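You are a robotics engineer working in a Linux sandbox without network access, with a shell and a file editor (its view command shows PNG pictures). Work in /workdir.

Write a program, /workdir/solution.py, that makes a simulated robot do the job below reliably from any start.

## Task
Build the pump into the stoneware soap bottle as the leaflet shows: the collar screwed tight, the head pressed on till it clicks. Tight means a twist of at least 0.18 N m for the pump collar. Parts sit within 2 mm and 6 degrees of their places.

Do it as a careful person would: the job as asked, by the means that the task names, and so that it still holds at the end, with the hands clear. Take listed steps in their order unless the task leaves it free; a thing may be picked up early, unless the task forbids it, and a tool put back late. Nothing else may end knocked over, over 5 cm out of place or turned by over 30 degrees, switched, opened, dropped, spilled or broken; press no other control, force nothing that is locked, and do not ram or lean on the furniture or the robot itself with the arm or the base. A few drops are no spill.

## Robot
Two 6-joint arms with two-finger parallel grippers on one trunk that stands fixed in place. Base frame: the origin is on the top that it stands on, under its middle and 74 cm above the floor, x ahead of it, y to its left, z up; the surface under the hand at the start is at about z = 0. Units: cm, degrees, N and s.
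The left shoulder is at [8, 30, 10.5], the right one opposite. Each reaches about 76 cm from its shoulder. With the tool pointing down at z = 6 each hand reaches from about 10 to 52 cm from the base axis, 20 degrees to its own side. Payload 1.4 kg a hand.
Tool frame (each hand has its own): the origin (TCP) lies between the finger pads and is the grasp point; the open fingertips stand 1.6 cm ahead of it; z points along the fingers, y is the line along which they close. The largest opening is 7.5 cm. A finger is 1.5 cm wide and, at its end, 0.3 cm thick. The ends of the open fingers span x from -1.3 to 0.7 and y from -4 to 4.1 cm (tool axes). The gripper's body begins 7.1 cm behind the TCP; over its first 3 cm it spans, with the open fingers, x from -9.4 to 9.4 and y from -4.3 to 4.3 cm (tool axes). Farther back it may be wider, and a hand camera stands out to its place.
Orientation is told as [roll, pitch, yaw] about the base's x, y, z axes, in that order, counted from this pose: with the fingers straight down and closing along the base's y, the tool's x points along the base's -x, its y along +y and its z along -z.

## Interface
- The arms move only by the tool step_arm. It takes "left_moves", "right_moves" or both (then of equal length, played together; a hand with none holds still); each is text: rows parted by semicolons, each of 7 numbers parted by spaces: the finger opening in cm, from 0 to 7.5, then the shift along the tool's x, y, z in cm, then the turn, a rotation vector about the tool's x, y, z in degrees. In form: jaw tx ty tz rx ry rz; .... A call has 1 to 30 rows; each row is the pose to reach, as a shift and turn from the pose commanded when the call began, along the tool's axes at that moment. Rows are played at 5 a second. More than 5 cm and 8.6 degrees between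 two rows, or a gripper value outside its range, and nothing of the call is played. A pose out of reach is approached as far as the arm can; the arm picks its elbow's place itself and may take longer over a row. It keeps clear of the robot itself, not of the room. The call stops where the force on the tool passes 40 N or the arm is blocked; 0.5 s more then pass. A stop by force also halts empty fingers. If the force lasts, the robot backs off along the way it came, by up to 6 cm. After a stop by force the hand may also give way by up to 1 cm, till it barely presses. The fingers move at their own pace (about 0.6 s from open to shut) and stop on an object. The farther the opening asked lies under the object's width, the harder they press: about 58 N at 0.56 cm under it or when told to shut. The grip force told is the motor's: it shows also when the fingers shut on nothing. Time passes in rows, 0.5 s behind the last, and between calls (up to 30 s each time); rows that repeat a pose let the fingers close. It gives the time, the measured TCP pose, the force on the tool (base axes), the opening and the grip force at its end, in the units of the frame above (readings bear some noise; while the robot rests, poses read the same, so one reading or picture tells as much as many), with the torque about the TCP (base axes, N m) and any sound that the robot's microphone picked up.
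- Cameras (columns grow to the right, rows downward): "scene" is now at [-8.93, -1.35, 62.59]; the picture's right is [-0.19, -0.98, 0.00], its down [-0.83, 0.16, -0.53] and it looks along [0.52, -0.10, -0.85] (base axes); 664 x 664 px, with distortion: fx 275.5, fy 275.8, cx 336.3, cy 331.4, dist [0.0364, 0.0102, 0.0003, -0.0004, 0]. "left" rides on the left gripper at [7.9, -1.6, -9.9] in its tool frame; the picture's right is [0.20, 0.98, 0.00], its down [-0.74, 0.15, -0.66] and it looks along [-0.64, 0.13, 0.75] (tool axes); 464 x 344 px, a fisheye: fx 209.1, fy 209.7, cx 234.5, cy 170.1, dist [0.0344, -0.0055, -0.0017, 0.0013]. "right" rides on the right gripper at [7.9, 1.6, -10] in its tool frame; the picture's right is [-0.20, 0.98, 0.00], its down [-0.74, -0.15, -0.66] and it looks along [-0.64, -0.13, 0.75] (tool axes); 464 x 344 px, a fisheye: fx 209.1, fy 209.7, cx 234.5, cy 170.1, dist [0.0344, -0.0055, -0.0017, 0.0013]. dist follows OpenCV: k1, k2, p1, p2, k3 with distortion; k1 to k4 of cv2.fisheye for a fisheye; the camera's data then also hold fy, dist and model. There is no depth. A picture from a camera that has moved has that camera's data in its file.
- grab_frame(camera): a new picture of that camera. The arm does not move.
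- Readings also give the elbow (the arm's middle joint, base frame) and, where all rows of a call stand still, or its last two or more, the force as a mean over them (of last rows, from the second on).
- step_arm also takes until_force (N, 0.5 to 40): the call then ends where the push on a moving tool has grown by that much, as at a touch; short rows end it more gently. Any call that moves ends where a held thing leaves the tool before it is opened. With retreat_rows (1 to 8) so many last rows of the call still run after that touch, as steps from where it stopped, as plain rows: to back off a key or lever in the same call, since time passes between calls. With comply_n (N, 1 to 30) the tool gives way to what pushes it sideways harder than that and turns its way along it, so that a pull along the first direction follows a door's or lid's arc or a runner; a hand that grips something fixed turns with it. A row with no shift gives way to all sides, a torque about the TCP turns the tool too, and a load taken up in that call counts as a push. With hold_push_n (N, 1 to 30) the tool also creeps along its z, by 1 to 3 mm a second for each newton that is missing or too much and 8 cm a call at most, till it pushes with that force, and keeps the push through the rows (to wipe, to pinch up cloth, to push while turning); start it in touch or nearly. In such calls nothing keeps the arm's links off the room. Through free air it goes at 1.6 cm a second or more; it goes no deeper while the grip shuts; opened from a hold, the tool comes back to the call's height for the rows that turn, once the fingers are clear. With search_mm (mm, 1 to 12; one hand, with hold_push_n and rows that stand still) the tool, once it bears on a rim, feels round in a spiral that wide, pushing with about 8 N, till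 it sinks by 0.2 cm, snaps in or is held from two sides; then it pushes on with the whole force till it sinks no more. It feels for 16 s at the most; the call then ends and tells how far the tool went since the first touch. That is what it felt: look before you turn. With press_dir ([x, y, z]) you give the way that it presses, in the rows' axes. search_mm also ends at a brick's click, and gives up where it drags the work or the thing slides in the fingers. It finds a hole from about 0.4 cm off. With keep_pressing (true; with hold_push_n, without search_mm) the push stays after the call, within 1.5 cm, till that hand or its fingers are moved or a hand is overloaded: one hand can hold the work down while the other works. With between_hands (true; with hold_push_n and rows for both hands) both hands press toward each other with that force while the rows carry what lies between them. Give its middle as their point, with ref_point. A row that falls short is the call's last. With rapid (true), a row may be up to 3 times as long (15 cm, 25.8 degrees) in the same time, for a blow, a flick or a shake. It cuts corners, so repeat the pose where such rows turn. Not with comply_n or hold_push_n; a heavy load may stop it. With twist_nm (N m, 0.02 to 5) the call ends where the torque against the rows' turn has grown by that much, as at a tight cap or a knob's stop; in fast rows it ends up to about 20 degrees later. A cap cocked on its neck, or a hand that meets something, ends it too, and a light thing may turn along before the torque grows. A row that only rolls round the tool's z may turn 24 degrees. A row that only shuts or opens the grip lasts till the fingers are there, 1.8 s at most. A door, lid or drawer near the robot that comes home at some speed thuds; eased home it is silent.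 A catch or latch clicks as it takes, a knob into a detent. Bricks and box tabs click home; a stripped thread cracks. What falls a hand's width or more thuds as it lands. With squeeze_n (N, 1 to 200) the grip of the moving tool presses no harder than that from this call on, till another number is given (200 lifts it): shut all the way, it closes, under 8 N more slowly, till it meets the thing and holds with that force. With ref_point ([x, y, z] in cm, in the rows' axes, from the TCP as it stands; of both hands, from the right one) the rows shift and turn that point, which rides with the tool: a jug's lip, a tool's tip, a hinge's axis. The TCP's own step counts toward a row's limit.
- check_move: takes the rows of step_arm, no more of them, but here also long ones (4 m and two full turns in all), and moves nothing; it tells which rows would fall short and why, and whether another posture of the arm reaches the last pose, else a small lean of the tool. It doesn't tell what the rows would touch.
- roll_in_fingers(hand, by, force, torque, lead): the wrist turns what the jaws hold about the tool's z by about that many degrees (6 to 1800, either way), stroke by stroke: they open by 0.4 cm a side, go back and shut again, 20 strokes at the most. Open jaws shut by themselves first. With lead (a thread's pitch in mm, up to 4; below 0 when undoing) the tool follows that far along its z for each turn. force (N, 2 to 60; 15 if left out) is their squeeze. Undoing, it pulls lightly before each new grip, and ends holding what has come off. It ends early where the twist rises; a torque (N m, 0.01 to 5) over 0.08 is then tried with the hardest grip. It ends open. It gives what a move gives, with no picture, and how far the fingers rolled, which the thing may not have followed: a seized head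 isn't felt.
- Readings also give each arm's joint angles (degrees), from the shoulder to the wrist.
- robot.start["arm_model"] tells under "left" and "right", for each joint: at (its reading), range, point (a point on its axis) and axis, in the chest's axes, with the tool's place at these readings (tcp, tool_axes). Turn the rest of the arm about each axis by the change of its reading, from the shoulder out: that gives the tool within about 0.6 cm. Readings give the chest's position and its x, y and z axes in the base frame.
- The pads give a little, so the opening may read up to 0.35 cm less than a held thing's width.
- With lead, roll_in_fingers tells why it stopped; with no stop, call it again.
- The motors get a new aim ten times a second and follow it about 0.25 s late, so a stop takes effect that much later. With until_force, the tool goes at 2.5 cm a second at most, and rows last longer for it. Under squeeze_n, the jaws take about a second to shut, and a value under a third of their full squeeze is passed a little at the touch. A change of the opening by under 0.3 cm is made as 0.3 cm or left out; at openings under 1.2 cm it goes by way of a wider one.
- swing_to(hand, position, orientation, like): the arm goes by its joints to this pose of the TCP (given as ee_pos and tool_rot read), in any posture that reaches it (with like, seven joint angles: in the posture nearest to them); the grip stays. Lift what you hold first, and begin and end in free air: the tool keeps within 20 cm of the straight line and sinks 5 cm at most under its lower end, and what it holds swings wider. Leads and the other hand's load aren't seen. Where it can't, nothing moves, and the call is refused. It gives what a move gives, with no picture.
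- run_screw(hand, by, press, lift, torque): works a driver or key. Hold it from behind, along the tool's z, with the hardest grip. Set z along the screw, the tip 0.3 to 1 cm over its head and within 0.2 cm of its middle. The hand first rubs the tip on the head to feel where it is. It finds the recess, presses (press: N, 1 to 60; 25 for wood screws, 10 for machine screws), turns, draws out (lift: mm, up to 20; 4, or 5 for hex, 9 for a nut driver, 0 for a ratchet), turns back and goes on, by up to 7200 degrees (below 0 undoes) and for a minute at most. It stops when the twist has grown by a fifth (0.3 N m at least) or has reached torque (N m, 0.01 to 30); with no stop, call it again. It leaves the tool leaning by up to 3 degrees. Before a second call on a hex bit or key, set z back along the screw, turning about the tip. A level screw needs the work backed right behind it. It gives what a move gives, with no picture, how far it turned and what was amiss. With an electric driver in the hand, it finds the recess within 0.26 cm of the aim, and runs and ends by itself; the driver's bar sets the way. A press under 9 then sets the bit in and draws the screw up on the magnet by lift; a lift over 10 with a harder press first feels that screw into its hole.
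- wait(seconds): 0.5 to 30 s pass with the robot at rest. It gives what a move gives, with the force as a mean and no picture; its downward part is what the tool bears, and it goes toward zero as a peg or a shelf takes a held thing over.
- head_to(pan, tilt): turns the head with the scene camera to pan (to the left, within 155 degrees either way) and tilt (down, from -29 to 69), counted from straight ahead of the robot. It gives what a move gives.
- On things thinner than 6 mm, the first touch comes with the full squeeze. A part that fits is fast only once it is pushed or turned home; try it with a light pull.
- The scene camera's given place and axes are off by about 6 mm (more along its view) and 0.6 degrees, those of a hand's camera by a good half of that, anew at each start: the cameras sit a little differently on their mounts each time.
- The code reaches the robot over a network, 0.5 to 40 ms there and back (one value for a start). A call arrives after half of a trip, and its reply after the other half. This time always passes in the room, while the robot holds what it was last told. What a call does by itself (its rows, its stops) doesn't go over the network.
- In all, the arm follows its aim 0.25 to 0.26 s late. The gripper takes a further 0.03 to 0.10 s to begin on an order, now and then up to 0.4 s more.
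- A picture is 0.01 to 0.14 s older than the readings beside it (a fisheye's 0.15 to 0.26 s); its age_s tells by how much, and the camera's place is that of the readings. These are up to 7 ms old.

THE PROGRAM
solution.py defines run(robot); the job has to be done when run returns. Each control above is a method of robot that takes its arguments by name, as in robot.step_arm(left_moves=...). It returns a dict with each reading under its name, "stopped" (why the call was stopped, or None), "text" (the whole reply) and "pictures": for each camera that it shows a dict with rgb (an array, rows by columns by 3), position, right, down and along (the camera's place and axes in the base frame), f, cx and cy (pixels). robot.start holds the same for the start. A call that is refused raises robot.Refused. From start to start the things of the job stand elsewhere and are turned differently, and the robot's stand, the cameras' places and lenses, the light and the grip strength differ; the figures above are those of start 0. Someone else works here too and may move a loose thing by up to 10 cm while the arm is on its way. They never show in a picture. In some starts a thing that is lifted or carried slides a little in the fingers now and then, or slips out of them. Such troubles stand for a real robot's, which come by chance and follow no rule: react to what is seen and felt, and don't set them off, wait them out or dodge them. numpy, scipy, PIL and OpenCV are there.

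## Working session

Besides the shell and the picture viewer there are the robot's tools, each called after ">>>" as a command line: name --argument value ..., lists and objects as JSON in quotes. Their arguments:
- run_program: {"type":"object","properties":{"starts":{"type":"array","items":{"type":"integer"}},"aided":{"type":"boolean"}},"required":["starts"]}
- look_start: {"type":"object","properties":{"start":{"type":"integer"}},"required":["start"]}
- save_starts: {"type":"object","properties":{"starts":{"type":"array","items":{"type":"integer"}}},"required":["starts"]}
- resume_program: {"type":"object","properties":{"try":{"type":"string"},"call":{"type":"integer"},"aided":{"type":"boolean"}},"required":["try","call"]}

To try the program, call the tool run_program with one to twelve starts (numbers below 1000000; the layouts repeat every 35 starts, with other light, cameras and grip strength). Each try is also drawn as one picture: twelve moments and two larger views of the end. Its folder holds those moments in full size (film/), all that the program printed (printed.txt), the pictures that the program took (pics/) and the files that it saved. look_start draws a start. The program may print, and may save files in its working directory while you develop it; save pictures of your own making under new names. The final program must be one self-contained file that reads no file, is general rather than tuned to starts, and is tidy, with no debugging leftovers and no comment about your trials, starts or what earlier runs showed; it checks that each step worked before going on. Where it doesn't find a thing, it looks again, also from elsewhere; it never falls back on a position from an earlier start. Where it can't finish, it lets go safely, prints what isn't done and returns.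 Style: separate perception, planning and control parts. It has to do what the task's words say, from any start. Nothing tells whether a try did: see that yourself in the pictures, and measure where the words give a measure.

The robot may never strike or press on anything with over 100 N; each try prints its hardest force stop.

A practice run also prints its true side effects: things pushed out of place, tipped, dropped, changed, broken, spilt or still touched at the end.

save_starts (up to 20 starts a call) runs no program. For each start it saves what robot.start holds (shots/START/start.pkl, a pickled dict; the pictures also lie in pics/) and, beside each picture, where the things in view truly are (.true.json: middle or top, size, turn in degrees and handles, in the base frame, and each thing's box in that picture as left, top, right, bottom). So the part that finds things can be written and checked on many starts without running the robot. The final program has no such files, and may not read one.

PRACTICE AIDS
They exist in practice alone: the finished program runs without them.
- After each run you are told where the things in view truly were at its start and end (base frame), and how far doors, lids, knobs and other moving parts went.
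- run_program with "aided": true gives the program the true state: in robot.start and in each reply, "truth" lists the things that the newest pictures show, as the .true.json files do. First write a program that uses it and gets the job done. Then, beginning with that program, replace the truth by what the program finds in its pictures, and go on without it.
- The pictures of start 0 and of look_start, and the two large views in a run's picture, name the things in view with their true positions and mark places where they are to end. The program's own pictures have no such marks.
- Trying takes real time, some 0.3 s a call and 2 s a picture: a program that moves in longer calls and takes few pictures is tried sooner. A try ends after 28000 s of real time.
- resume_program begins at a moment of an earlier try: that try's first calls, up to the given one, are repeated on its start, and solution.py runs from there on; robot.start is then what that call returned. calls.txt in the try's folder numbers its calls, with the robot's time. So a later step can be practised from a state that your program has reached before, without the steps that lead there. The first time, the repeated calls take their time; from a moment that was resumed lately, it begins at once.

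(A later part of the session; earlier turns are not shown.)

```bash
cd /workdir; cat src/40_planning.py src/42_survey.py src/44_grasps.py src/50_control.py
```

```text
# ======================================================================================
# PLANNING 1: what is in the way, routes round it, and places to look from
# ======================================================================================


class Room:
    """All that is known to stand on the table."""

    FLOOR_ALLOWANCE = 0.3  # the fingers may come this much nearer to what things rest on

    def __init__(self, board):
        self.board = board
        self.fixtures = [Thing(kind, board.pose @ pose([*at, BOARD_TOP]), spread(0, 0)) for kind, at in FIXTURES]
        self.things = {}
        self.built = ["bottle"]
        self.leaflet = board.pose @ pose([17.5, 0, 0], rot_y(20))

    def obstacles(self, skip=()):
        return [thing for thing in (*self.fixtures, *self.things.values()) if thing not in skip]

    def floor(self, points):
        """Height of the board or the table under these points."""
        return BOARD_TOP * (np.abs(apply(inverse(self.board.pose), points)[..., :2]) < BOARD_HALF).all(-1)

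    def clearance(self, spheres, skip=()):
        centres, radii = spheres[:, :3], spheres[:, 3]
        gaps = np.minimum(centres[:, 2], self.board.distance(centres)) + self.FLOOR_ALLOWANCE
        gaps = np.minimum(gaps, -apply(inverse(self.leaflet), centres)[:, 0])
        gaps = np.minimum(gaps, np.hypot(centres[:, 0], centres[:, 1]) - 5.5)
        gaps = np.minimum(gaps, np.maximum(47 - np.abs(centres[:, 1]), centres[:, 2] - 28))
        foot = np.hypot(centres[:, 0] - 6, np.abs(centres[:, 1]) - 30)
        gaps = np.minimum(gaps, np.maximum(foot - 7.5, centres[:, 2] - 15))
        least = (gaps - radii).min()
        for thing in self.obstacles(skip):
            middle = apply(thing.pose, thing.kind.middle)
            near = np.linalg.norm(centres - middle, axis=1) - radii - thing.kind.radius < min(least, 4)
            if near.any():
                least = min(least, (thing.distance(centres[near]) - radii[near]).min())
        return min(least, 4)


def spheres_apart(a, b):
    return (cdist(a[:, :3], b[:, :3]) - a[:, 3:] - b[:, 3]).min()


class Planner:
    """Finds postures and routes. Joint angles here are true ones, not readings."""

    def __init__(self, room, arms):
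        self.room, self.arms = room, arms
        self.random = np.random.default_rng(0)

    def margin(self, hand, q):
        """Degrees to the nearest end of a joint's range."""
        return -99.0 if q is None else joint_margin(q - self.arms[hand].calibration.values[12:18])

    def joints(self, hand, tool, margin=2.0):
        q = backward(hand, inverse(self.arms[hand].calibration.base) @ tool)
        return q if self.margin(hand, q) >= margin else None

    def clearance(self, hand, q, gap=None, skip=(), others=None):
        """The least distance of an arm from anything; others are figures in place of the other arm."""
        arm = self.arms[hand]
        figure = arm.figure(q, gap)
        least = min(self.room.clearance(figure.spheres, (arm.held, *skip)),
                    spheres_apart(figure.spheres[:-len(figure.links)], figure.upper_arm[:-1]))
        for other in [self.arms[OTHER[hand]].standing] if others is None else others:
            if least > 0:
                least = min(least, spheres_apart(figure.spheres, np.vstack([other.spheres, other.upper_arm])) - 0.8)
        return least

    def crowding(self, hand, q):
        """A cost for coming near anything with more than the fingertips."""
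        arm = self.arms[hand]
        spheres = Figure(hand, arm.calibration.base, q, 3).spheres
        return max(0, 1.8 - self.room.clearance(spheres[spheres[:, 3] > 0.7], [arm.held]))

    def route(self, hand, goal, need=2.0):
        """Joint angles to pass on the way to goal, or None. Near its ends a route may be as tight as they are."""
        start = self.arms[hand].angles
        ends = [(end, min(self.clearance(hand, end), need) - 0.25) for end in (start, goal)]

        def roomy(q):
            return self.clearance(hand, q) >= min(need, *[tight + 0.06 * sweep(q - end) for end, tight in ends])

        def open_way(a, b):
            shares = np.linspace(0, 1, int(sweep(b - a) / 2.0) + 3)[1:-1]
            return all(roomy(a + share * (b - a)) for share in self.random.permutation(shares))

        if open_way(start, goal):
            return [goal]
        trees = [[start]], [[goal]]
        for attempt in range(400):
            share = np.clip(self.random.uniform(-0.3, 1.3), 0, 1)
            scatter = self.random.uniform(0.2, 1) * min(28, 7 + attempt / 5)
            via = start + (goal - start) * share + scatter * (self.random.normal(size=6) - [0, 0.8, 0.8, 0, 0, 0])
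            if self.margin(hand, via) < 3 or not roomy(via):
                continue
            ways = []
            for tree in trees:
                near = [tree[0], *sorted(tree[1:], key=lambda way: np.abs(way[-1] - via).sum())[:2]]
                way = next((way + [via] for way in near if open_way(way[-1], via)), None)
                if way:
                    tree.append(way)
                    ways.append(way)
            if len(ways) == 2:
                return ways[0][1:] + ways[1][-2::-1]
        return None

    def _posture_looking(self, hand, eye, target):
        """A random posture with the camera at eye and the target in the free part of its picture."""
        mount = self.arms[hand].calibration.mount
        ray = mount[:3, :3] @ rot_y(self.random.uniform(-28, 28)) @ rot_x(self.random.uniform(8, 28)) @ UP
        sight = unit(target - eye)
        turn = rot(sight * self.random.uniform(-180, 180)) @ rot_between(ray, sight)
        return self.joints(hand, pose(eye - turn @ mount[:3, 3], turn), 4)

    def lookouts(self, hand, target, distances, elevations, need=1.5, count=25, tries=1500, avoid=None):
        """Up to count postures, each with its camera's place, that look at a target. They keep
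        clear of the other arm: as it stands, or else in all the figures given."""
        found = []
        for _ in range(tries):
            way = rot_z(self.random.uniform(-180, 180)) @ rot_y(-self.random.uniform(*elevations))
            eye = target + way[:, 0] * self.random.uniform(*distances)
            q = self._posture_looking(hand, eye, target)
            if q is not None and q[2] > -48 and self.clearance(hand, q, others=avoid) >= need:
                found.append((q, eye))
                if len(found) == count:
                    break
        return found

    def rest(self, hand):
        return self.joints(hand, pose([27, 31 * SIDE[hand], 19], tool_axes(-12 * SIDE[hand], 22)), -10)


def survey_postures(planner, hand, count):
    """Postures from which a hand's camera shows its side of the table from several directions."""
    room, arm = planner.room, planner.arms[hand]
    grid = np.stack(np.meshgrid(np.arange(-22, 18, 3.0), SIDE[hand] * np.arange(-8, 29, 3.0), [1.5]), -1)
    spots = apply(room.board.pose, grid.reshape(-1, 3))
    options = []
    for _ in range(10):
        for spot in planner.random.permutation(spots)[:14]:
            for q, eye in planner.lookouts(hand, spot, (19, 28), (45, 85), need=3.5, count=1, tries=25):
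                figure = arm.figure(q, 1.0)
                if figure.tool[2, 3] < 9:
                    continue
                rays = (spots - eye) @ (figure.tool @ arm.calibration.mount)[:3, :3]
                seen = (np.abs(unit(rays)[:, 1]) < 0.66) & (unit(rays)[:, 2] > 0.55) & ~figure.hides(eye, spots)
                for thing in room.obstacles():
                    seen &= ~thing.hides(eye, spots + UP)
                options.append((q, seen * np.minimum(1, (eye[2] * 24 / (rays ** 2).sum(1))), unit(eye - spots)))
        if len(options) > 70:
            break
    chosen, covered = [], np.zeros(len(spots))

    def gain(option):
        novelty = np.min([np.ones(len(spots))] + [np.maximum(np.linalg.norm(option[2] - old[2], axis=1) / 0.5,
                                                             old[1] == 0) for old in chosen], axis=0)
        return option[1] * novelty

    while options and len(chosen) < count:
        best = options.pop(int(np.argmax([gain(option) @ np.exp(-covered) for option in options])))
        covered += gain(best)
        chosen.append(best)
    order = [arm.angles]
    while chosen:
        order.append(chosen.pop(int(np.argmin([np.abs(option[0] - order[-1]).max() for option in chosen])))[0])
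    return order[1:]


# ======================================================================================
# PLANNING 2: the steps of the leaflet, and how to take hold of each part for them
# ======================================================================================

PAD = np.array([0.05, 0, 1.0])  # the middle of a fingertip
PAD_CORNERS = np.array([[0.65, 0, 1.6], [-0.55, 0, 1.6]])


class Step:
    """A part's way into the bottle. All heights are those of its origin over the bottle's foot.

    grip: the height on the part at which it is pinched, its width there, how far the fingers may
    reach below that, and the squeeze. guide: the thing that it is lined up with. gates: where it
    is lined up on the way down, as (height, point of the part to centre, tolerance)."""

    def __init__(self, kind, grip, guide, gates, release, seat):
        self.kind, self.name, self.guide = kind, kind.name, guide
        self.height, self.width, self.overhang, self.squeeze = grip
        self.gates, self.release, self.seat = gates, release, seat

    def hold(self, spin, lean):
        """The tool's pose in the part's frame."""
        axes = tool_axes(spin, lean)
        down = -axes[2]
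        pad = PAD + down * (((PAD_CORNERS - PAD) @ down).max() - self.overhang)
        return pose(UP * self.height - axes @ pad, axes)


STEPS = [Step(GASKET, (0.14, 2.92, 0.38, 3), "bottle", [(11.5, 0, 0.2), (10.72, 0, 0.07)], 10.72, 10.4),
         Step(BARREL, (9.85, 2.9, 0.55, 15), "bottle", [(12.0, 0, 0.3), (6.0, 5.5, 0.12)], 1.7, 1.0),
         Step(BALL, (0, 1.2, 0.4, 6), "barrel", [(13.3, 0, 0.25), (12.45, 0, 0.12)], 12.45, 7.4),
         Step(SPRING, (1.7, 1.45, 0.55, 4), "barrel", [(12.8, 0, 0.2), (12.0, 0, 0.045)], 11.0, 8.1),
         Step(PISTON, (3.0, 0.98, 0.8, 10), "barrel", [(12.8, 0, 0.2), (12.0, 0, 0.04)], 10.45, 10.3),
         Step(COLLAR, (1.7, 3.76, 0.85, 20), "barrel", [(15.0, 0, 0.3), (12.2, 2.0, 0.05)], 10.2, 9.2),
         Step(HEAD, (1.6, 2.56, 0.6, 15), "piston", [(14.9, 0, 0.2), (14.15, 0, 0.035)], 13.5, 13.0)]


class Way:
    """One way to take a part and to bring it to its goal."""

    def __init__(self, hand, hold, opening, rise, cost):
        self.hand, self.hold, self.opening, self.rise, self.cost = hand, hold, opening, rise, cost


class Grasps:
    """Chooses hand, direction and lean of a grip so that both ends of a carry are within reach."""

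    SPINS, LEANS = np.arange(0, 360, 15), np.arange(-90, 91, 7.5)

    def __init__(self, planner):
        self.planner, self.room = planner, planner.room

    def strain(self, hand, tools, gap, need, skip=()):
        """How awkward the worst of these poses is; infinite if one can't be taken."""
        postures = [self.planner.joints(hand, tool, 3) for tool in tools]
        if any(q is None for q in postures):
            return np.inf
        worst = 0
        for q in postures:
            room = self.planner.clearance(hand, q, gap, skip, others=())
            if room < need:
                return np.inf
            worst = max(worst, max(0, 12 - self.planner.margin(hand, q)) / 6 + max(0, -42 - q[2]) / 8
                        + 4 * max(0, need + 0.35 - room) + self.planner.crowding(hand, q))
        return worst

    def taking(self, hand, step, thing, hold):
        """The strain of taking a part with this hold, the opening to use and the height to come from."""
        tool = thing.pose @ hold
        if tool[2, 2] > -0.4 or self.planner.joints(hand, tool, 3) is None:
            return np.inf, 0, 0
        shut = gripper_spheres(hand, step.width)
        if (thing.distance(apply(tool, shut[:, :3])) - shut[:, 3]).min() < -0.06:
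            return np.inf, 0, 0
        top = apply(thing.pose, thing.kind.shell)[:, 2].max()
        rise = max(2.2, top - apply(tool, PAD_CORNERS)[:, 2].min() + 1.2)
        tools = [shifted(tool, UP * rise * share) for share in (0, 0.4, 1)]
        for spare, cost in ((1.3, 0), (0.8, 1.0)):
            strain = self.strain(hand, tools, step.width + spare, 0.35, [thing])
            if strain < np.inf:
                return strain + cost, step.width + spare, rise
        return np.inf, 0, 0

    def fitting(self, hand, step, hold):
        """The least strain of bringing a part held thus into the bottle, and the part's turn for it."""
        foot = self.room.things["bottle"].position
        heights = sorted({step.gates[0][0] + 1, step.gates[-1][0], step.release})
        mates = [self.room.things[name] for name in self.room.built]
        spins = self.SPINS - heading(-hold[:3, 1]) + 90
        return min((self.strain(hand, [pose(foot + UP * z, rot_z(spin)) @ hold for z in heights], step.width + 1,
                                0.35, [*mates, self.room.things[step.name]]), spin) for spin in spins)

    def ways(self, step, thing, hands=tuple(SIDE)):
        """All ways from where the part lies straight into the bottle, the best first."""
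        found = []
        for hand in hands:
            for lean in self.LEANS:
                fitting = None
                for spin in self.SPINS:
                    hold = step.hold(spin, lean)
                    strain, opening, rise = self.taking(hand, step, thing, hold)
                    if strain < np.inf:
                        fitting = self.fitting(hand, step, hold)[0] if fitting is None else fitting
                        if fitting == np.inf:
                            break
                        tool = thing.pose @ hold
                        askew = abs(tool[2, 1]) * 4 + angle_between(tool[:3, 2], -UP) / 90
                        found.append(Way(hand, hold, opening, rise, strain + fitting + askew))
        return sorted(found, key=lambda way: way.cost)


# ======================================================================================
# CONTROL: moving soft arms with sticky joints to where they are wanted
# ======================================================================================


class Trouble(Exception):
    """A step did not work."""


class Arm:
    """One arm. It keeps count of the pose commanded, since the robot's rows are relative to it."""

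    FRICTION = np.array([0.45, 0.7, 0.9, 0.88, 0.72, 0.6])  # degrees by which a moving joint trails
    JERK = np.array([0.11, 0.14, 0.16, 0.14, 0.15, 0.17])  # scatter of a small step, degrees

    def __init__(self, link, hand, start):
        self.link, self.hand = link, hand
        self.calibration = Calibration(hand, self._joints_in(start))
        self.friction = self.FRICTION.copy()
        self.command, self.jaw = None, 7.5
        self.held, self.grasp = None, None
        self.note(start)

    def _joints_in(self, reply):
        turn = reply[self.hand + "_tool_rot"]
        axes = rot_z(turn[2]) @ rot_y(turn[1]) @ rot_x(turn[0]) @ TOOL_DOWN
        return backward(self.hand, pose(reply[self.hand + "_ee_pos"], axes))

    def note(self, reply):
        self.reading = self._joints_in(reply)
        self.gap = reply[self.hand + "_finger_gap"]
        self.force = np.array(reply[self.hand + "_contact_force"])
        self.moment = np.array(reply[self.hand + "_moment"])
        if self.command is None:
            self.command, self.counted = self.reading, False
        self.update()

    def update(self):
        self.lag = self.command - self.reading
        self.angles = self.reading + self.calibration.errors(self.reading, self.lag)
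        self.standing = self.figure(self.angles)
        self.tool = self.standing.tool
        if self.held is not None:
            self.held.pose = self.tool @ self.grasp

    def figure(self, q, gap=None):
        load = None
        if self.held is not None:
            load = np.pad(apply(self.grasp, self.held.kind.shell), ((0, 0), (0, 1)), constant_values=0.1)
        return Figure(self.hand, self.calibration.base, q, self.gap if gap is None else gap, load)

    def recount(self):
        """In free air: gives the arm an absolute command, so that the count is right again."""
        tool = forward(self.hand, self.reading)
        turn = Rotation.from_matrix(tool[:3, :3] @ TOOL_DOWN).as_euler("xyz", degrees=True)
        self.command, self.counted = self.reading, True
        if self.link.call("swing_to", hand=self.hand, position=tool[:3, 3].tolist(), orientation=turn.tolist()) is None:
            self.counted = False

    def play(self, commands, **options):
        """Plays joint commands as rows; tells whether all of them were played."""
        rows = []
        for command in commands:
            last = rows[-1] if rows else self.command
            step = difference(forward(self.hand, command), forward(self.hand, last))
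            count = int(max(np.linalg.norm(step[:3]) / 3.6, np.linalg.norm(step[3:]) / 7.2)) + 1
            rows += list(np.linspace(last, command, count + 1)[1:])
        for first in range(0, len(rows), 30):
            back = inverse(forward(self.hand, self.command))
            steps = [back @ forward(self.hand, row) for row in rows[first:first + 30]]
            text = ";".join(" ".join(f"{v:.4f}" for v in (self.jaw, *t[:3, 3], *rotvec(t))) for t in steps)
            before, self.command = self.command, rows[first:first + 30][-1]
            reply = self.link.call("step_arm", **{self.hand + "_moves": text}, **options)
            if reply is None:
                self.command = before
                self.update()
                return False
            if reply["stopped"] or "out of reach" in reply["text"]:
                self.command = None
                self.note(reply)
                return False
        return True

    def _command_for(self, angles, lag):
        reading = angles - self.calibration.errors(angles - self.calibration.values[12:18], lag)
        return np.clip(reading + lag, JOINT_LOW, JOINT_HIGH)

    def follow(self, path, pace=2.5, hold=1, **options):
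        """Moves through joint angles, pace cm a row, each joint led by as much as it trails."""
        commands, last, lag, start = [], self.angles, self.lag, self.reading
        for angles in path:
            count = int(sweep(angles - last) / 1.75 / pace) + 1
            for point in np.linspace(last, angles, count + 1)[1:]:
                lag = np.clip(lag + 6 * (angles - last) / count, -self.friction, self.friction)
                commands.append(self._command_for(point, lag))
            last = angles
        done = self.play(commands + commands[-1:] * hold, **options)
        if done:
            steady = (np.abs(self.reading - start) > 3) & (np.abs(lag) == self.friction)
            self.friction += 0.08 * steady * np.clip(self.lag * np.sign(lag) - self.friction, -0.4, 0.4)
        return done

    def line(self, target, pace=0.8, **options):
        """Moves the tool along a straight line."""
        start, back = self.tool, inverse(self.calibration.base)
        way = difference(target, start)
        count = int(max(np.linalg.norm(way[:3]) / 0.5, np.linalg.norm(way[3:]) / 4) / max(1, pace / 0.5)) + 1
        path = [backward(self.hand, back @ moved(start, way * k / count)) for k in range(1, count + 1)]
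        return all(q is not None for q in path) and self.follow(path, pace=max(pace, 1.5), **options)

    def nudge(self, twist, point, weights):
        """One small step that moves a point of the tool by twist. Every joint that breaks loose
        adds scatter, so it uses the set of joints that is expected to leave the least error."""
        points, axes, _ = chain(self.hand, self.angles)
        base = self.calibration.base
        rates = weights[:, None] * twists_about(axes @ base[:3, :3].T, apply(base, points), point)
        wanted = weights * twist
        scatter = self.JERK ** 2 * (rates ** 2).sum(0)
        best = np.inf, None
        for choice in range(1, 64):
            used = choice >> np.arange(6) & 1
            part = rates * used
            step = np.linalg.solve(part.T @ part + 1e-4 * np.eye(6), part.T @ wanted)
            cost = ((part @ step - wanted) ** 2).sum() + scatter @ used + 1e-4 * step @ step
            if cost < best[0]:
                best = cost, step
        step = best[1]
        way = np.sign(step)
        loaded = np.where(self.lag * way > 0.55 * self.friction, self.lag, 0.85 * self.friction * way)
        lag = np.where(way == 0, np.clip(self.lag, -0.5 * self.friction, 0.5 * self.friction), loaded)
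        return self.play([self._command_for(self.angles + step, lag)] * 3)

    def settle(self, target, point, within, tries=8, turn_weight=0.04):
        """Nudges the tool till a point (in the tool's frame) is within cm of where target has it."""
        weights = np.r_[np.min(within) / (within * np.ones(3)), [turn_weight] * 3]
        for attempt in range(tries + 1):
            twist = np.r_[apply(target, point) - apply(self.tool, point), difference(target, self.tool)[3:]]
            if np.linalg.norm(twist[:3] / within) < 1 and np.linalg.norm(twist[3:]) < 2:
                return True
            if attempt == tries or not self.nudge(twist, apply(self.tool, point), weights):
                return False

    def fingers(self, opening, squeeze=None, rows=2):
        self.jaw = float(np.clip(opening, 0, 7.5))
        return self.play([self.command] * rows, **({} if squeeze is None else {"squeeze_n": squeeze}))


class Link:
    """The connection to the robot; it passes each reply's readings on to the arms."""

    def __init__(self, robot):
        self.robot = robot
        self.arms = {hand: Arm(self, hand, robot.start) for hand in SIDE}
        self.heard = ""

    def call(self, name, **arguments):
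        """The reply, or None if the robot refused."""
        try:
            reply = getattr(self.robot, name)(**arguments)
        except self.robot.Refused:
            return None
        if "left_ee_pos" in reply:
            self.heard += reply["text"]
            for arm in self.arms.values():
                arm.note(reply)
        return reply
```

```bash
cd /workdir; cut -c1-210 runs/014_start33/log.txt | grep -v "measured" | head -90; echo ------; cut -c1-230 runs/014_start12/log.txt | tail -22; echo -----; cut -c1-230 runs/014_start31/log.txt | head -60
```

```text
[29 63s] CHECKPOINT surveyed 29
[30 63s] WAY gasket left 0.1666666666714188 14.999999999999998
[37 76s] before grip gasket pad off [ 0.01 -0.01  0.04] gap 4.21 q [-54.  -2.  36.  48.  12. -53.] lag [-0.22  0.77  0.4  -0.3   0.33 -0.72]
[38 79s] gripped gasket pad off [-0.01 -0.01  0.02] gap 2.83 q [-54.  -2.  36.  48.  12. -53.] lag [-0.24  0.72  0.41 -0.36  0.38 -0.52]
[39 81s] lifted gasket pad off [-0.12  0.25  3.03] gap 2.83 q [-53.  -4.  30.  56.  12. -53.] lag [ 0.04 -0.68 -1.34  0.74  0.4  -0.11]
[40 81s] CHECKPOINT taken gasket 40
[48 103s] gate gasket off [ 0.13 -0.11 -0.19] turn [1.25 1.01 0.01] gap 2.83 TRUE gasket origin [ 0.2  -0.2  11.36] tilt 1 yaw -149.0 (call 48) bottle [35.4, 2.7, 6.4] tilt 0 yaw -164.0
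[51 105s] gate gasket off [ 0.09 -0.1  -0.12] turn [1.21 0.82 0.01] gap 2.83 TRUE gasket origin [ 0.1  -0.1  11.36] tilt 2 yaw -149.0 (call 51) bottle [35.4, 2.7, 6.4] tilt 0 yaw -164.0
[54 106s] gate gasket off [-0.   -0.02 -0.33] turn [ 0.06 -0.58  0.  ] gap 2.83 TRUE gasket origin [ 0.    0.   10.46] tilt 0 yaw -150.0 (call 54) bottle [35.4, 2.7, 6.4] tilt 0 yaw -164.0
[58 109s] gate gasket off [-0.01 -0.01 -0.06] turn [-0.29 -1.43  0.  ] gap 2.83 TRUE gasket origin [ 0.1   0.   10.66] tilt 1 yaw -150.0 (call 58) bottle [35.4, 2.7, 6.4] tilt 0 yaw -164.0
[58 109s] CHECKPOINT brought gasket 58
[62 113s] DONE TRUE gasket origin [ 0.1   0.   10.46] tilt 0 yaw -150.0 (call 62) bottle [35.4, 2.7, 6.4] tilt 0 yaw -164.0 || TRUE gasket origin [ 0.1   0.   10.46] tilt 0 yaw -150.0 (call 62) bottle [35.4, 2.
[62 113s] CHECKPOINT done gasket 62
[63 113s] WAY barrel left 0.07253625273205894 90.0
[72 136s] before grip barrel pad off [ 0.02 -0.03  0.01] gap 4.24 q [ -6.  -3.  39.  55.  -1. -70.] lag [ 0.48  0.77  0.44 -0.48 -0.37 -0.33]
[73 140s] gripped barrel pad off [ 0.02  0.08 -0.12] gap 2.81 q [ -6.  -3.  39.  55.  -1. -70.] lag [ 0.21  0.54  0.32 -0.35 -0.33 -0.4 ]
[74 141s] lifted barrel pad off [-0.15  0.09  4.  ] gap 2.81 q [ -6.  -5.  32.  65.  -1. -70.] lag [ 0.29 -1.11 -1.04  0.55 -0.29 -0.32]
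[75 141s] CHECKPOINT taken barrel 75
[82 158s] gate barrel off [ 0.19 -0.03 -0.19] turn [0.85 1.56 0.  ] gap 2.81 TRUE barrel origin [ 0.4  -0.4  12.01] tilt 4 yaw 44.0 (call 82) bottle [35.4, 2.7, 6.4] tilt 0 yaw -164.0
[85 162s] gate barrel off [ 0.14 -0.11  0.03] turn [0.76 0.46 0.  ] gap 2.81 TRUE barrel origin [ 0.2 -0.2  6.1] tilt 5 yaw 44.0 (call 85) bottle [35.4, 2.7, 6.4] tilt 0 yaw -164.0
[92 168s] gate barrel off [ 0.   -0.24  0.05] turn [ 0.21  0.95 -0.  ] gap 2.81 TRUE barrel origin [ 0.1 -0.3  6.1] tilt 5 yaw 44.0 (call 92) bottle [35.4, 2.7, 6.4] tilt 0 yaw -164.0
[98 172s] gate barrel off [ 0.15 -0.11  0.12] turn [ 0.74  0.05 -0.  ] gap 2.81 TRUE barrel origin [ 0.2 -0.1  6.1] tilt 5 yaw 44.0 (call 98) bottle [35.4, 2.7, 6.4] tilt 0 yaw -164.0
[105 178s] gate barrel off [ 0.15 -0.14  0.21] turn [ 0.35 -0.16  0.  ] gap 2.81 TRUE barrel origin [ 0.2  -0.1   6.21] tilt 5 yaw 44.0 (call 105) bottle [35.4, 2.7, 6.4] tilt 0 yaw -164.0
[112 184s] gate barrel off [ 0.08 -0.07  0.11] turn [ 0.44 -0.15 -0.  ] gap 2.81 TRUE barrel origin [ 0.2 -0.1  6.1] tilt 5 yaw 44.0 (call 112) bottle [35.4, 2.7, 6.4] tilt 0 yaw -164.0
[118 189s] gate barrel off [ 0.02 -0.08  0.01] turn [0.26 0.12 0.  ] gap 2.81 TRUE barrel origin [ 0.1 -0.1  6. ] tilt 4 yaw 44.0 (call 118) bottle [35.4, 2.7, 6.4] tilt 0 yaw -164.0
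[118 189s] CHECKPOINT brought barrel 118
[121 192s] down [ 0.33 -0.3   2.42] [ 0.26  0.82  1.21  0.2  -0.1  -0.55] TRUE barrel origin [0.  0.1 2.5] tilt 1 yaw 44.0 (call 121) bottle [35.4, 2.7, 6.4] tilt 0 yaw -164.0
[127 196s] DONE TRUE barrel origin [0.1 0.  1. ] tilt 0 yaw 47.0 (call 127) bottle [35.4, 2.7, 6.4] tilt 0 yaw -164.0 || TRUE gasket origin [ 0.1   0.   10.46] tilt 0 yaw -151.0 (call 127) bottle [35.4, 2.7, 6.
[127 196s] CHECKPOINT done barrel 127
[128 196s] WAY ball left 0.2500000000030741 22.500000000000004
[137 224s] before grip ball pad off [ 0.05  0.01 -0.01] gap 2.52 q [-71.  24.   3.  56.  21. -71.] lag [-0.24  1.2   0.48 -0.33  0.79 -0.74]
[138 227s] gripped ball pad off [ 0.07  0.03 -0.02] gap 1.09 q [-71.  24.   3.  56.  21. -71.] lag [-0.26  1.23  0.39 -0.26  0.8  -0.77]
[139 229s] lifted ball pad off [0.09 0.18 2.66] gap 1.09 q [-71.  23.  -2.  63.  21. -71.] lag [ 0.   -1.36 -1.17  0.77  0.65 -0.39]
[140 229s] CHECKPOINT taken ball 140
[147 246s] gate ball off [-0.04 -0.15 -0.14] turn [0.44 0.64 0.  ] gap 1.09 TRUE ball origin [ 0.1 -0.1 13.1] tilt 1 yaw -168.0 (call 147) bottle [35.4, 2.7, 6.4] tilt 0 yaw -164.0
[150 248s] gate ball off [-0.   -0.01 -0.38] turn [ 0.67  0.47 -0.  ] gap 1.09 TRUE ball origin [ 0.1  0.1 12. ] tilt 1 yaw -168.0 (call 150) bottle [35.4, 2.7, 6.4] tilt 0 yaw -164.0
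[154 250s] gate ball off [ 0.   -0.03  0.08] turn [ 0.08 -0.13  0.  ] gap 1.09 TRUE ball origin [ 0.1  0.1 12.5] tilt 1 yaw -168.0 (call 154) bottle [35.4, 2.7, 6.4] tilt 0 yaw -164.0
[154 250s] CHECKPOINT brought ball 154
[158 254s] DONE TRUE ball origin [0.1 0.  7.6] tilt 7 yaw -168.0 (call 158) bottle [35.4, 2.7, 6.4] tilt 0 yaw -164.0 || TRUE gasket origin [ 0.1   0.   10.46] tilt 0 yaw -151.0 (call 158) bottle [35.4, 2.7, 6.
[158 254s] CHECKPOINT done ball 158
[159 254s] WAY spring left 0.2500000000030741 22.500000000000004
[167 272s] before grip spring pad off [ 0.01  0.01 -0.05] gap 2.81 q [-59.  -1.  34.  65. -23. 109.] lag [ 0.23  0.62  0.34 -0.24 -0.92  0.47]
[168 276s] gripped spring pad off [ 0.02 -0.03 -0.07] gap 1.46 q [-59.  -1.  34.  64. -23. 109.] lag [ 0.24  0.61  0.3  -0.09 -0.89  0.51]
[169 277s] lifted spring pad off [-0.02  0.08  3.04] gap 1.46 q [-59.  -3.  29.  72. -23. 109.] lag [ 0.24 -0.76 -1.26  0.77 -0.49  0.38]
[170 277s] CHECKPOINT taken spring 170
[178 299s] gate spring off [-0.   -0.01 -0.28] turn [1.68 1.37 0.  ] gap 1.43 TRUE spring origin [ 0.2 -0.1 12.4] tilt 2 yaw 127.0 (call 178) bottle [35.4, 2.7, 6.4] tilt 0 yaw -164.0
[181 301s] gate spring off [ 0.02  0.01 -0.12] turn [1.29 0.93 0.  ] gap 1.43 TRUE spring origin [ 0.2 -0.1 12.7] tilt 1 yaw 127.0 (call 181) bottle [35.4, 2.7, 6.4] tilt 0 yaw -164.0
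[184 303s] gate spring off [-0.06  0.07 -0.61] turn [0.75 0.48 0.  ] gap 1.43 TRUE spring origin [ 0.1 -0.1 11.4] tilt 1 yaw 127.0 (call 184) bottle [35.4, 2.7, 6.4] tilt 0 yaw -164.0
[191 309s] gate spring off [ 0.02 -0.09 -0.02] turn [-0.17 -0.5  -0.  ] gap 1.43 TRUE spring origin [ 0.2 -0.2 12. ] tilt 1 yaw 126.0 (call 191) bottle [35.4, 2.7, 6.4] tilt 0 yaw -164.0
[198 315s] gate spring off [ 0.07 -0.11 -0.01] turn [-0.14 -0.61 -0.  ] gap 1.43 TRUE spring origin [ 0.2 -0.2 12. ] tilt 1 yaw 126.0 (call 198) bottle [35.4, 2.7, 6.4] tilt 0 yaw -164.0
[204 320s] gate spring off [-0.   -0.05 -0.04] turn [-0.68 -0.71 -0.  ] gap 1.43 TRUE spring origin [ 0.1 -0.2 12. ] tilt 1 yaw 126.0 (call 204) bottle [35.4, 2.7, 6.4] tilt 0 yaw -164.0
[211 326s] gate spring off [-0.01 -0.08 -0.04] turn [-0.88 -0.83 -0.  ] gap 1.43 TRUE spring origin [ 0.1 -0.2 12. ] tilt 1 yaw 126.0 (call 211) bottle [35.4, 2.7, 6.4] tilt 0 yaw -164.0
[218 332s] gate spring off [ 0.16  0.01 -0.04] turn [-0.59 -1.3  -0.  ] gap 1.43 TRUE spring origin [ 0.3  0.  11.9] tilt 1 yaw 126.0 (call 218) bottle [35.4, 2.7, 6.4] tilt 0 yaw -164.0
[225 338s] gate spring off [ 0.06 -0.12 -0.04] turn [-0.8  -1.02 -0.  ] gap 1.43 TRUE spring origin [ 0.2 -0.2 12. ] tilt 1 yaw 125.0 (call 225) bottle [35.4, 2.7, 6.4] tilt 0 yaw -164.0
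[232 344s] gate spring off [ 0.01 -0.03 -0.08] turn [-0.64 -0.9  -0.  ] gap 1.43 TRUE spring origin [ 0.1 -0.1 11.9] tilt 1 yaw 125.0 (call 232) bottle [35.4, 2.7, 6.4] tilt 0 yaw -164.0
[237 350s] gate failed spring off [ 0.01 -0.03 -0.08] turn [-0.71 -1.19 -1.13] gap 1.43 TRUE spring origin [ 0.1 -0.1 11.9] tilt 1 yaw 124.0 (call 237) bottle [35.4, 2.7, 6.4] tilt 0 yaw -164.0
[237 350s] CHECKPOINT brought spring 237
[240 351s] down [ 0.1  -0.15 11.59] [ 0.19  1.39  1.22 -0.74 -0.88  0.02] TRUE spring origin [ 0.1 -0.1 11.7] tilt 1 yaw 123.0 (call 240) bottle [35.4, 2.7, 6.4] tilt 0 yaw -164.0
[244 356s] DONE TRUE spring origin [ 0.1 -0.1  8.3] tilt 0 yaw 137.0 (call 244) bottle [35.4, 2.7, 6.4] tilt 0 yaw -164.0 || TRUE gasket origin [ 0.1   0.   10.46] tilt 0 yaw -150.0 (call 244) bottle [35.4, 2.7
[244 356s] CHECKPOINT done spring 244
[245 356s] WAY piston left 0.3333333333355387 -29.999999999999996
[259 383s] before grip piston pad off [ 0.03  0.01 -0.03] gap 2.44 q [-60.  12.  29.  49.  30.  90.] lag [-0.13 -0.24  0.25 -0.07  0.96 -0.84]
[260 386s] gripped piston pad off [ 0.02  0.06 -0.03] gap 0.88 q [-60.  12.  29.  49.  30.  90.] lag [-0.14 -0.22  0.22 -0.06  0.95 -0.51]
[261 388s] lifted piston pad off [0.05 0.14 3.28] gap 0.88 q [-60.  10.  24.  58.  30.  90.] lag [ 0.16 -1.3  -0.85  0.61  0.81  0.08]
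[262 388s] CHECKPOINT taken piston 262
[262 388s] Traceback (most recent call last):
  File "solution.py", line 1565, in run
    W.bring(arm, step); checkpoint('brought ' + step.name)
    ~~~~~~~^^^^^^^^^^^
  File "solution.py", line 1411, in bring
    other = self.post(arm, step, spin)
  File "solution.py", line 1380, in post
    raise Trouble("there is no place to watch from")
<run_path>.Trouble: there is no place to watch from

[262 388s] real 453 s cpu 34 s, 262 calls, 99 pictures
------
[41 86s] lifted gasket pad off [-0.09 -0.18  2.79] gap 2.82 q [57. 18.  7. 63. -6. 58.] lag [-0.2  -1.   -1.22  0.89 -0.4  -0.21]
[42 86s] CHECKPOINT taken gasket 42
[45 98s]   measured #2 pics [18] | bottle 0.84/237 tilt 0.2 err [0.01 0.12 0.  ]
[49 102s]   measured #3 pics [19, 20] | gasket 0.70/224 tilt 0.3 err [-0.12 -0.03  0.02] | bottle 0.88/428 tilt 0.3 err [-0.    0.05  0.04]
[49 102s] gate gasket off [-0.19 -0.    0.15] turn [ 0.34  0.55 -0.  ] gap 2.82 TRUE gasket origin [-0.1   0.1  11.66] tilt 0 yaw -60.0 (call 49) bottle [28.8, -15.2, 6.4] tilt 0 yaw -93.0
[52 104s]   measured #4 pics [21, 22] | gasket 0.73/219 tilt 0.3 err [-0.09  0.01  0.1 ] | bottle 0.86/432 tilt 0.4 err [-0.02  0.03  0.06]
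[52 104s] gate gasket off [-0.04  0.07  0.  ] turn [-0.03  0.57 -0.  ] gap 2.82 TRUE gasket origin [ 0.    0.1  11.46] tilt 0 yaw -60.0 (call 52) bottle [28.8, -15.2, 6.4] tilt 0 yaw -93.0
[55 105s]   measured #5 pics [23, 24] | gasket 0.69/228 tilt 0.6 err [-0.25 -0.04  0.09] | bottle 0.84/370 tilt 0.3 err [-0.02  0.05  0.06]
[55 105s] gate gasket off [-0.1  -0.1  -0.02] turn [-0.47  0.33 -0.  ] gap 2.82 TRUE gasket origin [ 0.1   0.   10.66] tilt 0 yaw -60.0 (call 55) bottle [28.8, -15.2, 6.4] tilt 0 yaw -93.0
[62 111s]   measured #6 pics [25, 26] | gasket 0.69/223 tilt 0.5 err [-0.25  0.09  0.08] | bottle 0.85/391 tilt 0.5 err [-0.1   0.07  0.07]
[62 111s] gate gasket off [ 0.09  0.11 -0.05] turn [-0.07 -0.01 -0.  ] gap 2.82 TRUE gasket origin [ 0.2   0.1  10.66] tilt 0 yaw -62.0 (call 62) bottle [28.8, -15.2, 6.4] tilt 0 yaw -93.0
[69 117s]   measured #7 pics [27, 28] | gasket 0.63/230 tilt 0.9 err [-0.19 -0.03  0.13] | bottle 0.83/364 tilt 0.4 err [-0.07  0.07  0.1 ]
[69 117s] gate gasket off [-0.19  0.08 -0.12] turn [ 0.86 -0.26  0.01] gap 2.82 TRUE gasket origin [-0.1   0.2  10.57] tilt 0 yaw -62.0 (call 69) bottle [28.8, -15.2, 6.4] tilt 0 yaw -93.0
[76 123s]   measured #8 pics [29, 30] | gasket 0.69/223 tilt 1.1 err [-0.14  0.03  0.07] | bottle 0.82/392 tilt 0.4 err [-0.05  0.03  0.09]
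[76 123s] gate gasket off [0.05 0.19 0.03] turn [ 0.68 -0.47  0.01] gap 2.82 TRUE gasket origin [ 0.1   0.2  10.77] tilt 1 yaw -62.0 (call 76) bottle [28.8, -15.2, 6.4] tilt 0 yaw -93.0
[81 127s]   measured #9 pics [31, 32] | gasket 0.76/223 tilt 0.5 err [-0.15 -0.01  0.08] | bottle 0.84/376 tilt 0.4 err [-0.05  0.06  0.09]
[81 127s] gate gasket off [-0.06  0.01  0.03] turn [ 0.16 -0.09  0.  ] gap 2.82 TRUE gasket origin [ 0.    0.1  10.77] tilt 0 yaw -62.0 (call 81) bottle [28.8, -15.2, 6.4] tilt 0 yaw -93.0
[81 127s] CHECKPOINT brought gasket 81
[85 130s] DONE TRUE gasket origin [ 0.    0.1  10.46] tilt 0 yaw -62.0 (call 85) bottle [28.8, -15.2, 6.4] tilt 0 yaw -93.0 || TRUE gasket origin [ 0.    0.1  10.46] tilt 0 yaw -62.0 (call 85) bottle [28.8, -15.2, 6.4] tilt 0 yaw 
[85 130s] CHECKPOINT done gasket 85
[86 130s] no way barrel
[86 130s] real 155 s cpu 11 s, 86 calls, 36 pictures
-----
[32 76s] CHECKPOINT surveyed 32
[33 76s] WAY gasket right 0.1666666666714188 14.999999999999998
[36 87s]   measured #0 pics [15] | gasket 0.89/102 tilt 0.7 err [-0.04  0.06 -0.03]
[39 95s]   measured #1 pics [16] | gasket 0.83/109 tilt 0.4 err [-0.08  0.01 -0.03]
[42 98s] before grip gasket pad off [-0.04 -0.03 -0.07] gap 4.25 q [ 58.  29.  -3.  56. -12.  57.] lag [ 0.13  0.38 -0.86 -0.14 -0.25 -0.26]
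[43 102s] gripped gasket pad off [ 0.04  0.11 -0.02] gap 2.85 q [ 58.  29.  -3.  56. -12.  57.] lag [ 0.19  0.38 -0.75  0.09 -0.45 -0.23]
[44 103s] lifted gasket pad off [-0.12 -0.07  2.63] gap 2.85 q [ 58.  28.  -8.  63. -12.  57.] lag [-0.25 -1.39 -1.08  0.6  -0.36 -0.61]
[45 103s] CHECKPOINT taken gasket 45
[48 115s]   measured #2 pics [18] | bottle 0.86/267 tilt 0.2 err [-0.06  0.03  0.01]
[52 122s]   measured #3 pics [19, 20] | gasket 0.80/207 tilt 0.7 err [-0.11  0.    0.07] | bottle 0.86/468 tilt 0.6 err [-0.07 -0.    0.07]
[52 122s] gate gasket off [ 0.23 -0.01 -0.33] turn [ 0.21 -0.09  0.  ] gap 2.85 TRUE gasket origin [ 0.2   0.   11.16] tilt 1 yaw -90.0 (call 52) bottle [40.4, -8.0, 6.4] tilt 0 yaw -15.0
[57 126s]   measured #4 pics [21, 22] | gasket 0.57/201 tilt 0.9 err [ 0.13 -0.05 -0.18] | bottle 0.74/467 tilt 1.0 err [-0.14 -0.03  0.14]
[57 126s] gate gasket off [ 0.39 -0.04 -0.06] turn [0.38 0.18 0.01] gap 2.85 TRUE gasket origin [ 0.    0.   11.77] tilt 1 yaw -89.0 (call 57) bottle [40.4, -8.0, 6.4] tilt 0 yaw -15.0
[60 127s]   measured #5 pics [23, 24] | gasket 0.50/213 tilt 1.2 err [ 0.23 -0.07 -0.32] | bottle 0.86/466 tilt 1.2 err [-0.15 -0.01  0.21]
[60 127s] gate gasket off [ 0.32  0.12 -0.26] turn [1.17 0.36 0.02] gap 2.85 TRUE gasket origin [-0.2   0.2  11.77] tilt 2 yaw -89.0 (call 60) bottle [40.4, -8.0, 6.4] tilt 0 yaw -15.0
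[64 130s]   measured #6 pics [25, 26] | gasket 0.55/214 tilt 1.3 err [ 0.32 -0.09 -0.26] | bottle 0.84/462 tilt 1.3 err [-0.13 -0.01  0.22]
[64 130s] gate gasket off [ 0.09 -0.01 -0.11] turn [0.85 0.12 0.02] gap 2.85 TRUE gasket origin [-0.5   0.1  11.86] tilt 2 yaw -89.0 (call 64) bottle [40.4, -8.0, 6.4] tilt 0 yaw -15.0
[67 131s]   measured #7 pics [27, 28] | gasket 0.49/230 tilt 1.2 err [ 0.27 -0.06 -0.43] | bottle 0.76/396 tilt 1.2 err [-0.08  0.01  0.28]
[67 131s] gate gasket off [-0.24 -0.01 -0.47] turn [ 0.09 -0.12  0.  ] gap 2.85 TRUE gasket origin [-0.7   0.1  10.96] tilt 2 yaw -90.0 (call 67) bottle [40.4, -8.0, 6.4] tilt 0 yaw -15.0
[74 137s]   measured #8 pics [29, 30] | gasket 0.50/219 tilt 3.0 err [ 0.43 -0.08 -0.44] | bottle 0.81/439 tilt 1.4 err [-0.18  0.    0.29]
[74 137s] gate gasket off [ 0.34  0.08 -0.08] turn [-0.34 -1.66  0.01] gap 2.85 TRUE gasket origin [-0.4   0.2  11.36] tilt 2 yaw -89.0 (call 74) bottle [40.4, -8.0, 6.4] tilt 0 yaw -15.0
[78 140s]   measured #9 pics [31, 32] | gasket 0.59/222 tilt 4.0 err [ 0.5  -0.05 -0.5 ] | bottle 0.84/414 tilt 1.4 err [-0.18  0.02  0.3 ]
[78 140s] gate gasket off [ 0.12 -0.01 -0.16] turn [-0.77 -2.52  0.  ] gap 2.85 TRUE gasket origin [-0.7   0.1  11.36] tilt 3 yaw -88.0 (call 78) bottle [40.4, -8.0, 6.4] tilt 0 yaw -15.0
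[85 146s]   measured #10 pics [33, 34] | gasket 0.50/221 tilt 4.1 err [ 0.46 -0.08 -0.43] | bottle 0.83/425 tilt 1.4 err [-0.14  0.01  0.29]
[85 146s] gate gasket off [ 0.04 -0.04  0.04] turn [-0.78 -2.56  0.  ] gap 2.85 TRUE gasket origin [-0.7   0.1  11.46] tilt 3 yaw -88.0 (call 85) bottle [40.4, -8.0, 6.4] tilt 0 yaw -15.0
[92 152s]   measured #11 pics [35, 36] | gasket 0.41/229 tilt 4.5 err [ 0.6  -0.15 -0.66] | bottle 0.80/410 tilt 1.3 err [-0.11 -0.02  0.37]
[92 152s] gate gasket off [ 0.13  0.02 -0.18] turn [ 0.47 -3.33  0.04] gap 2.85 TRUE gasket origin [-0.7   0.2  11.57] tilt 3 yaw -89.0 (call 92) bottle [40.4, -8.0, 6.4] tilt 0 yaw -15.0
[99 158s]   measured #12 pics [37, 38] | gasket 0.32/224 tilt 2.9 err [ 0.6  -0.18 -0.58] | bottle 0.84/447 tilt 1.4 err [-0.14 -0.02  0.28]
[99 158s] gate gasket off [0.07 0.09 0.38] turn [ 0.03 -1.56  0.01] gap 2.85 TRUE gasket origin [-0.8   0.3  11.96] tilt 5 yaw -88.0 (call 99) bottle [40.4, -8.0, 6.4] tilt 0 yaw -15.0
[106 164s]   measured #13 pics [39, 40] | gasket 0.42/227 tilt 4.0 err [ 0.63 -0.15 -0.81] | bottle 0.83/412 tilt 1.4 err [-0.13 -0.03  0.35]
[106 164s] gate gasket off [ 0.19 -0.17 -0.22] turn [-1.12 -2.43  0.  ] gap 2.85 TRUE gasket origin [-0.7   0.   11.66] tilt 5 yaw -89.0 (call 106) bottle [40.4, -8.0, 6.4] tilt 0 yaw -15.0
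[113 170s]   measured #14 pics [41, 42] | gasket 0.35/234 tilt 3.1 err [ 0.78 -0.13 -0.96] | bottle 0.84/414 tilt 1.5 err [-0.18  0.02  0.37]
[113 170s] gate gasket off [ 0.29 -0.1  -0.28] turn [ 0.94 -1.72  0.04] gap 2.85 TRUE gasket origin [-0.8   0.1  11.77] tilt 7 yaw -89.0 (call 113) bottle [40.4, -8.0, 6.4] tilt 0 yaw -15.0
[118 176s] gate failed gasket off [ 0.29 -0.1  -0.28] turn [ 1.47 -1.32  0.19] gap 2.85 TRUE gasket origin [-1.    0.2  12.16] tilt 7 yaw -89.0 (call 118) bottle [40.4, -8.0, 6.4] tilt 0 yaw -15.0
[118 176s] CHECKPOINT brought gasket 118
[122 180s] DONE TRUE gasket origin [-4.7   1.4   0.07] tilt 0 yaw -64.0 (call 122) bottle [40.4, -8.0, 6.4] tilt 0 yaw -15.0 || TRUE gasket origin [-4.7   1.4   0.07] tilt 0 yaw -64.0 (call 122) bottle [40.4, -8.0, 6.4] tilt 0 yaw
[122 180s] CHECKPOINT done gasket 122
[123 180s] WAY barrel right 3.3930814575720234 90.0
[126 189s]   measured #15 pics [46] | barrel 0.98/145 tilt 89.9 err [ 0.    0.09 -0.07]
[130 199s]   measured #16 pics [47] | barrel 0.98/219 tilt 89.9 err [-0.03  0.07 -0.07]
[139 210s] before grip barrel pad off [ 0.05 -0.    0.1 ] gap 3.63 q [ 78.  49. -30.  56.  -4. -74.] lag [ 0.14  0.34 -0.77  0.23  0.31 -0.22]
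[140 212s] gripped barrel pad off [0.07 0.01 0.11] gap 2.89 q [ 78.  49. -30.  56.  -4. -74.] lag [ 0.15  0.31 -0.69  0.18  0.31 -0.21]
[141 214s] lifted barrel pad off [ 0.01 -0.04  4.12] gap 2.89 q [ 78.  49. -39.  66.  -4. -75.] lag [-0.4   0.82 -1.42  1.11  0.41 -0.43]
[142 214s] CHECKPOINT taken barrel 142
[142 214s] Traceback (most recent call last):
  File "solution.py", line 1565, in run
    W.bring(arm, step); checkpoint('brought ' + step.name)
    ~~~~~~~^^^^^^^^^^^
  File "solution.py", line 1411, in bring
    other = self.post(arm, step, spin)
  File "solution.py", line 1380, in post
    raise Trouble("there is no place to watch from")
<run_path>.Trouble: there is no place to watch from

[142 214s] real 249 s cpu 14 s, 142 calls, 49 pictures
```

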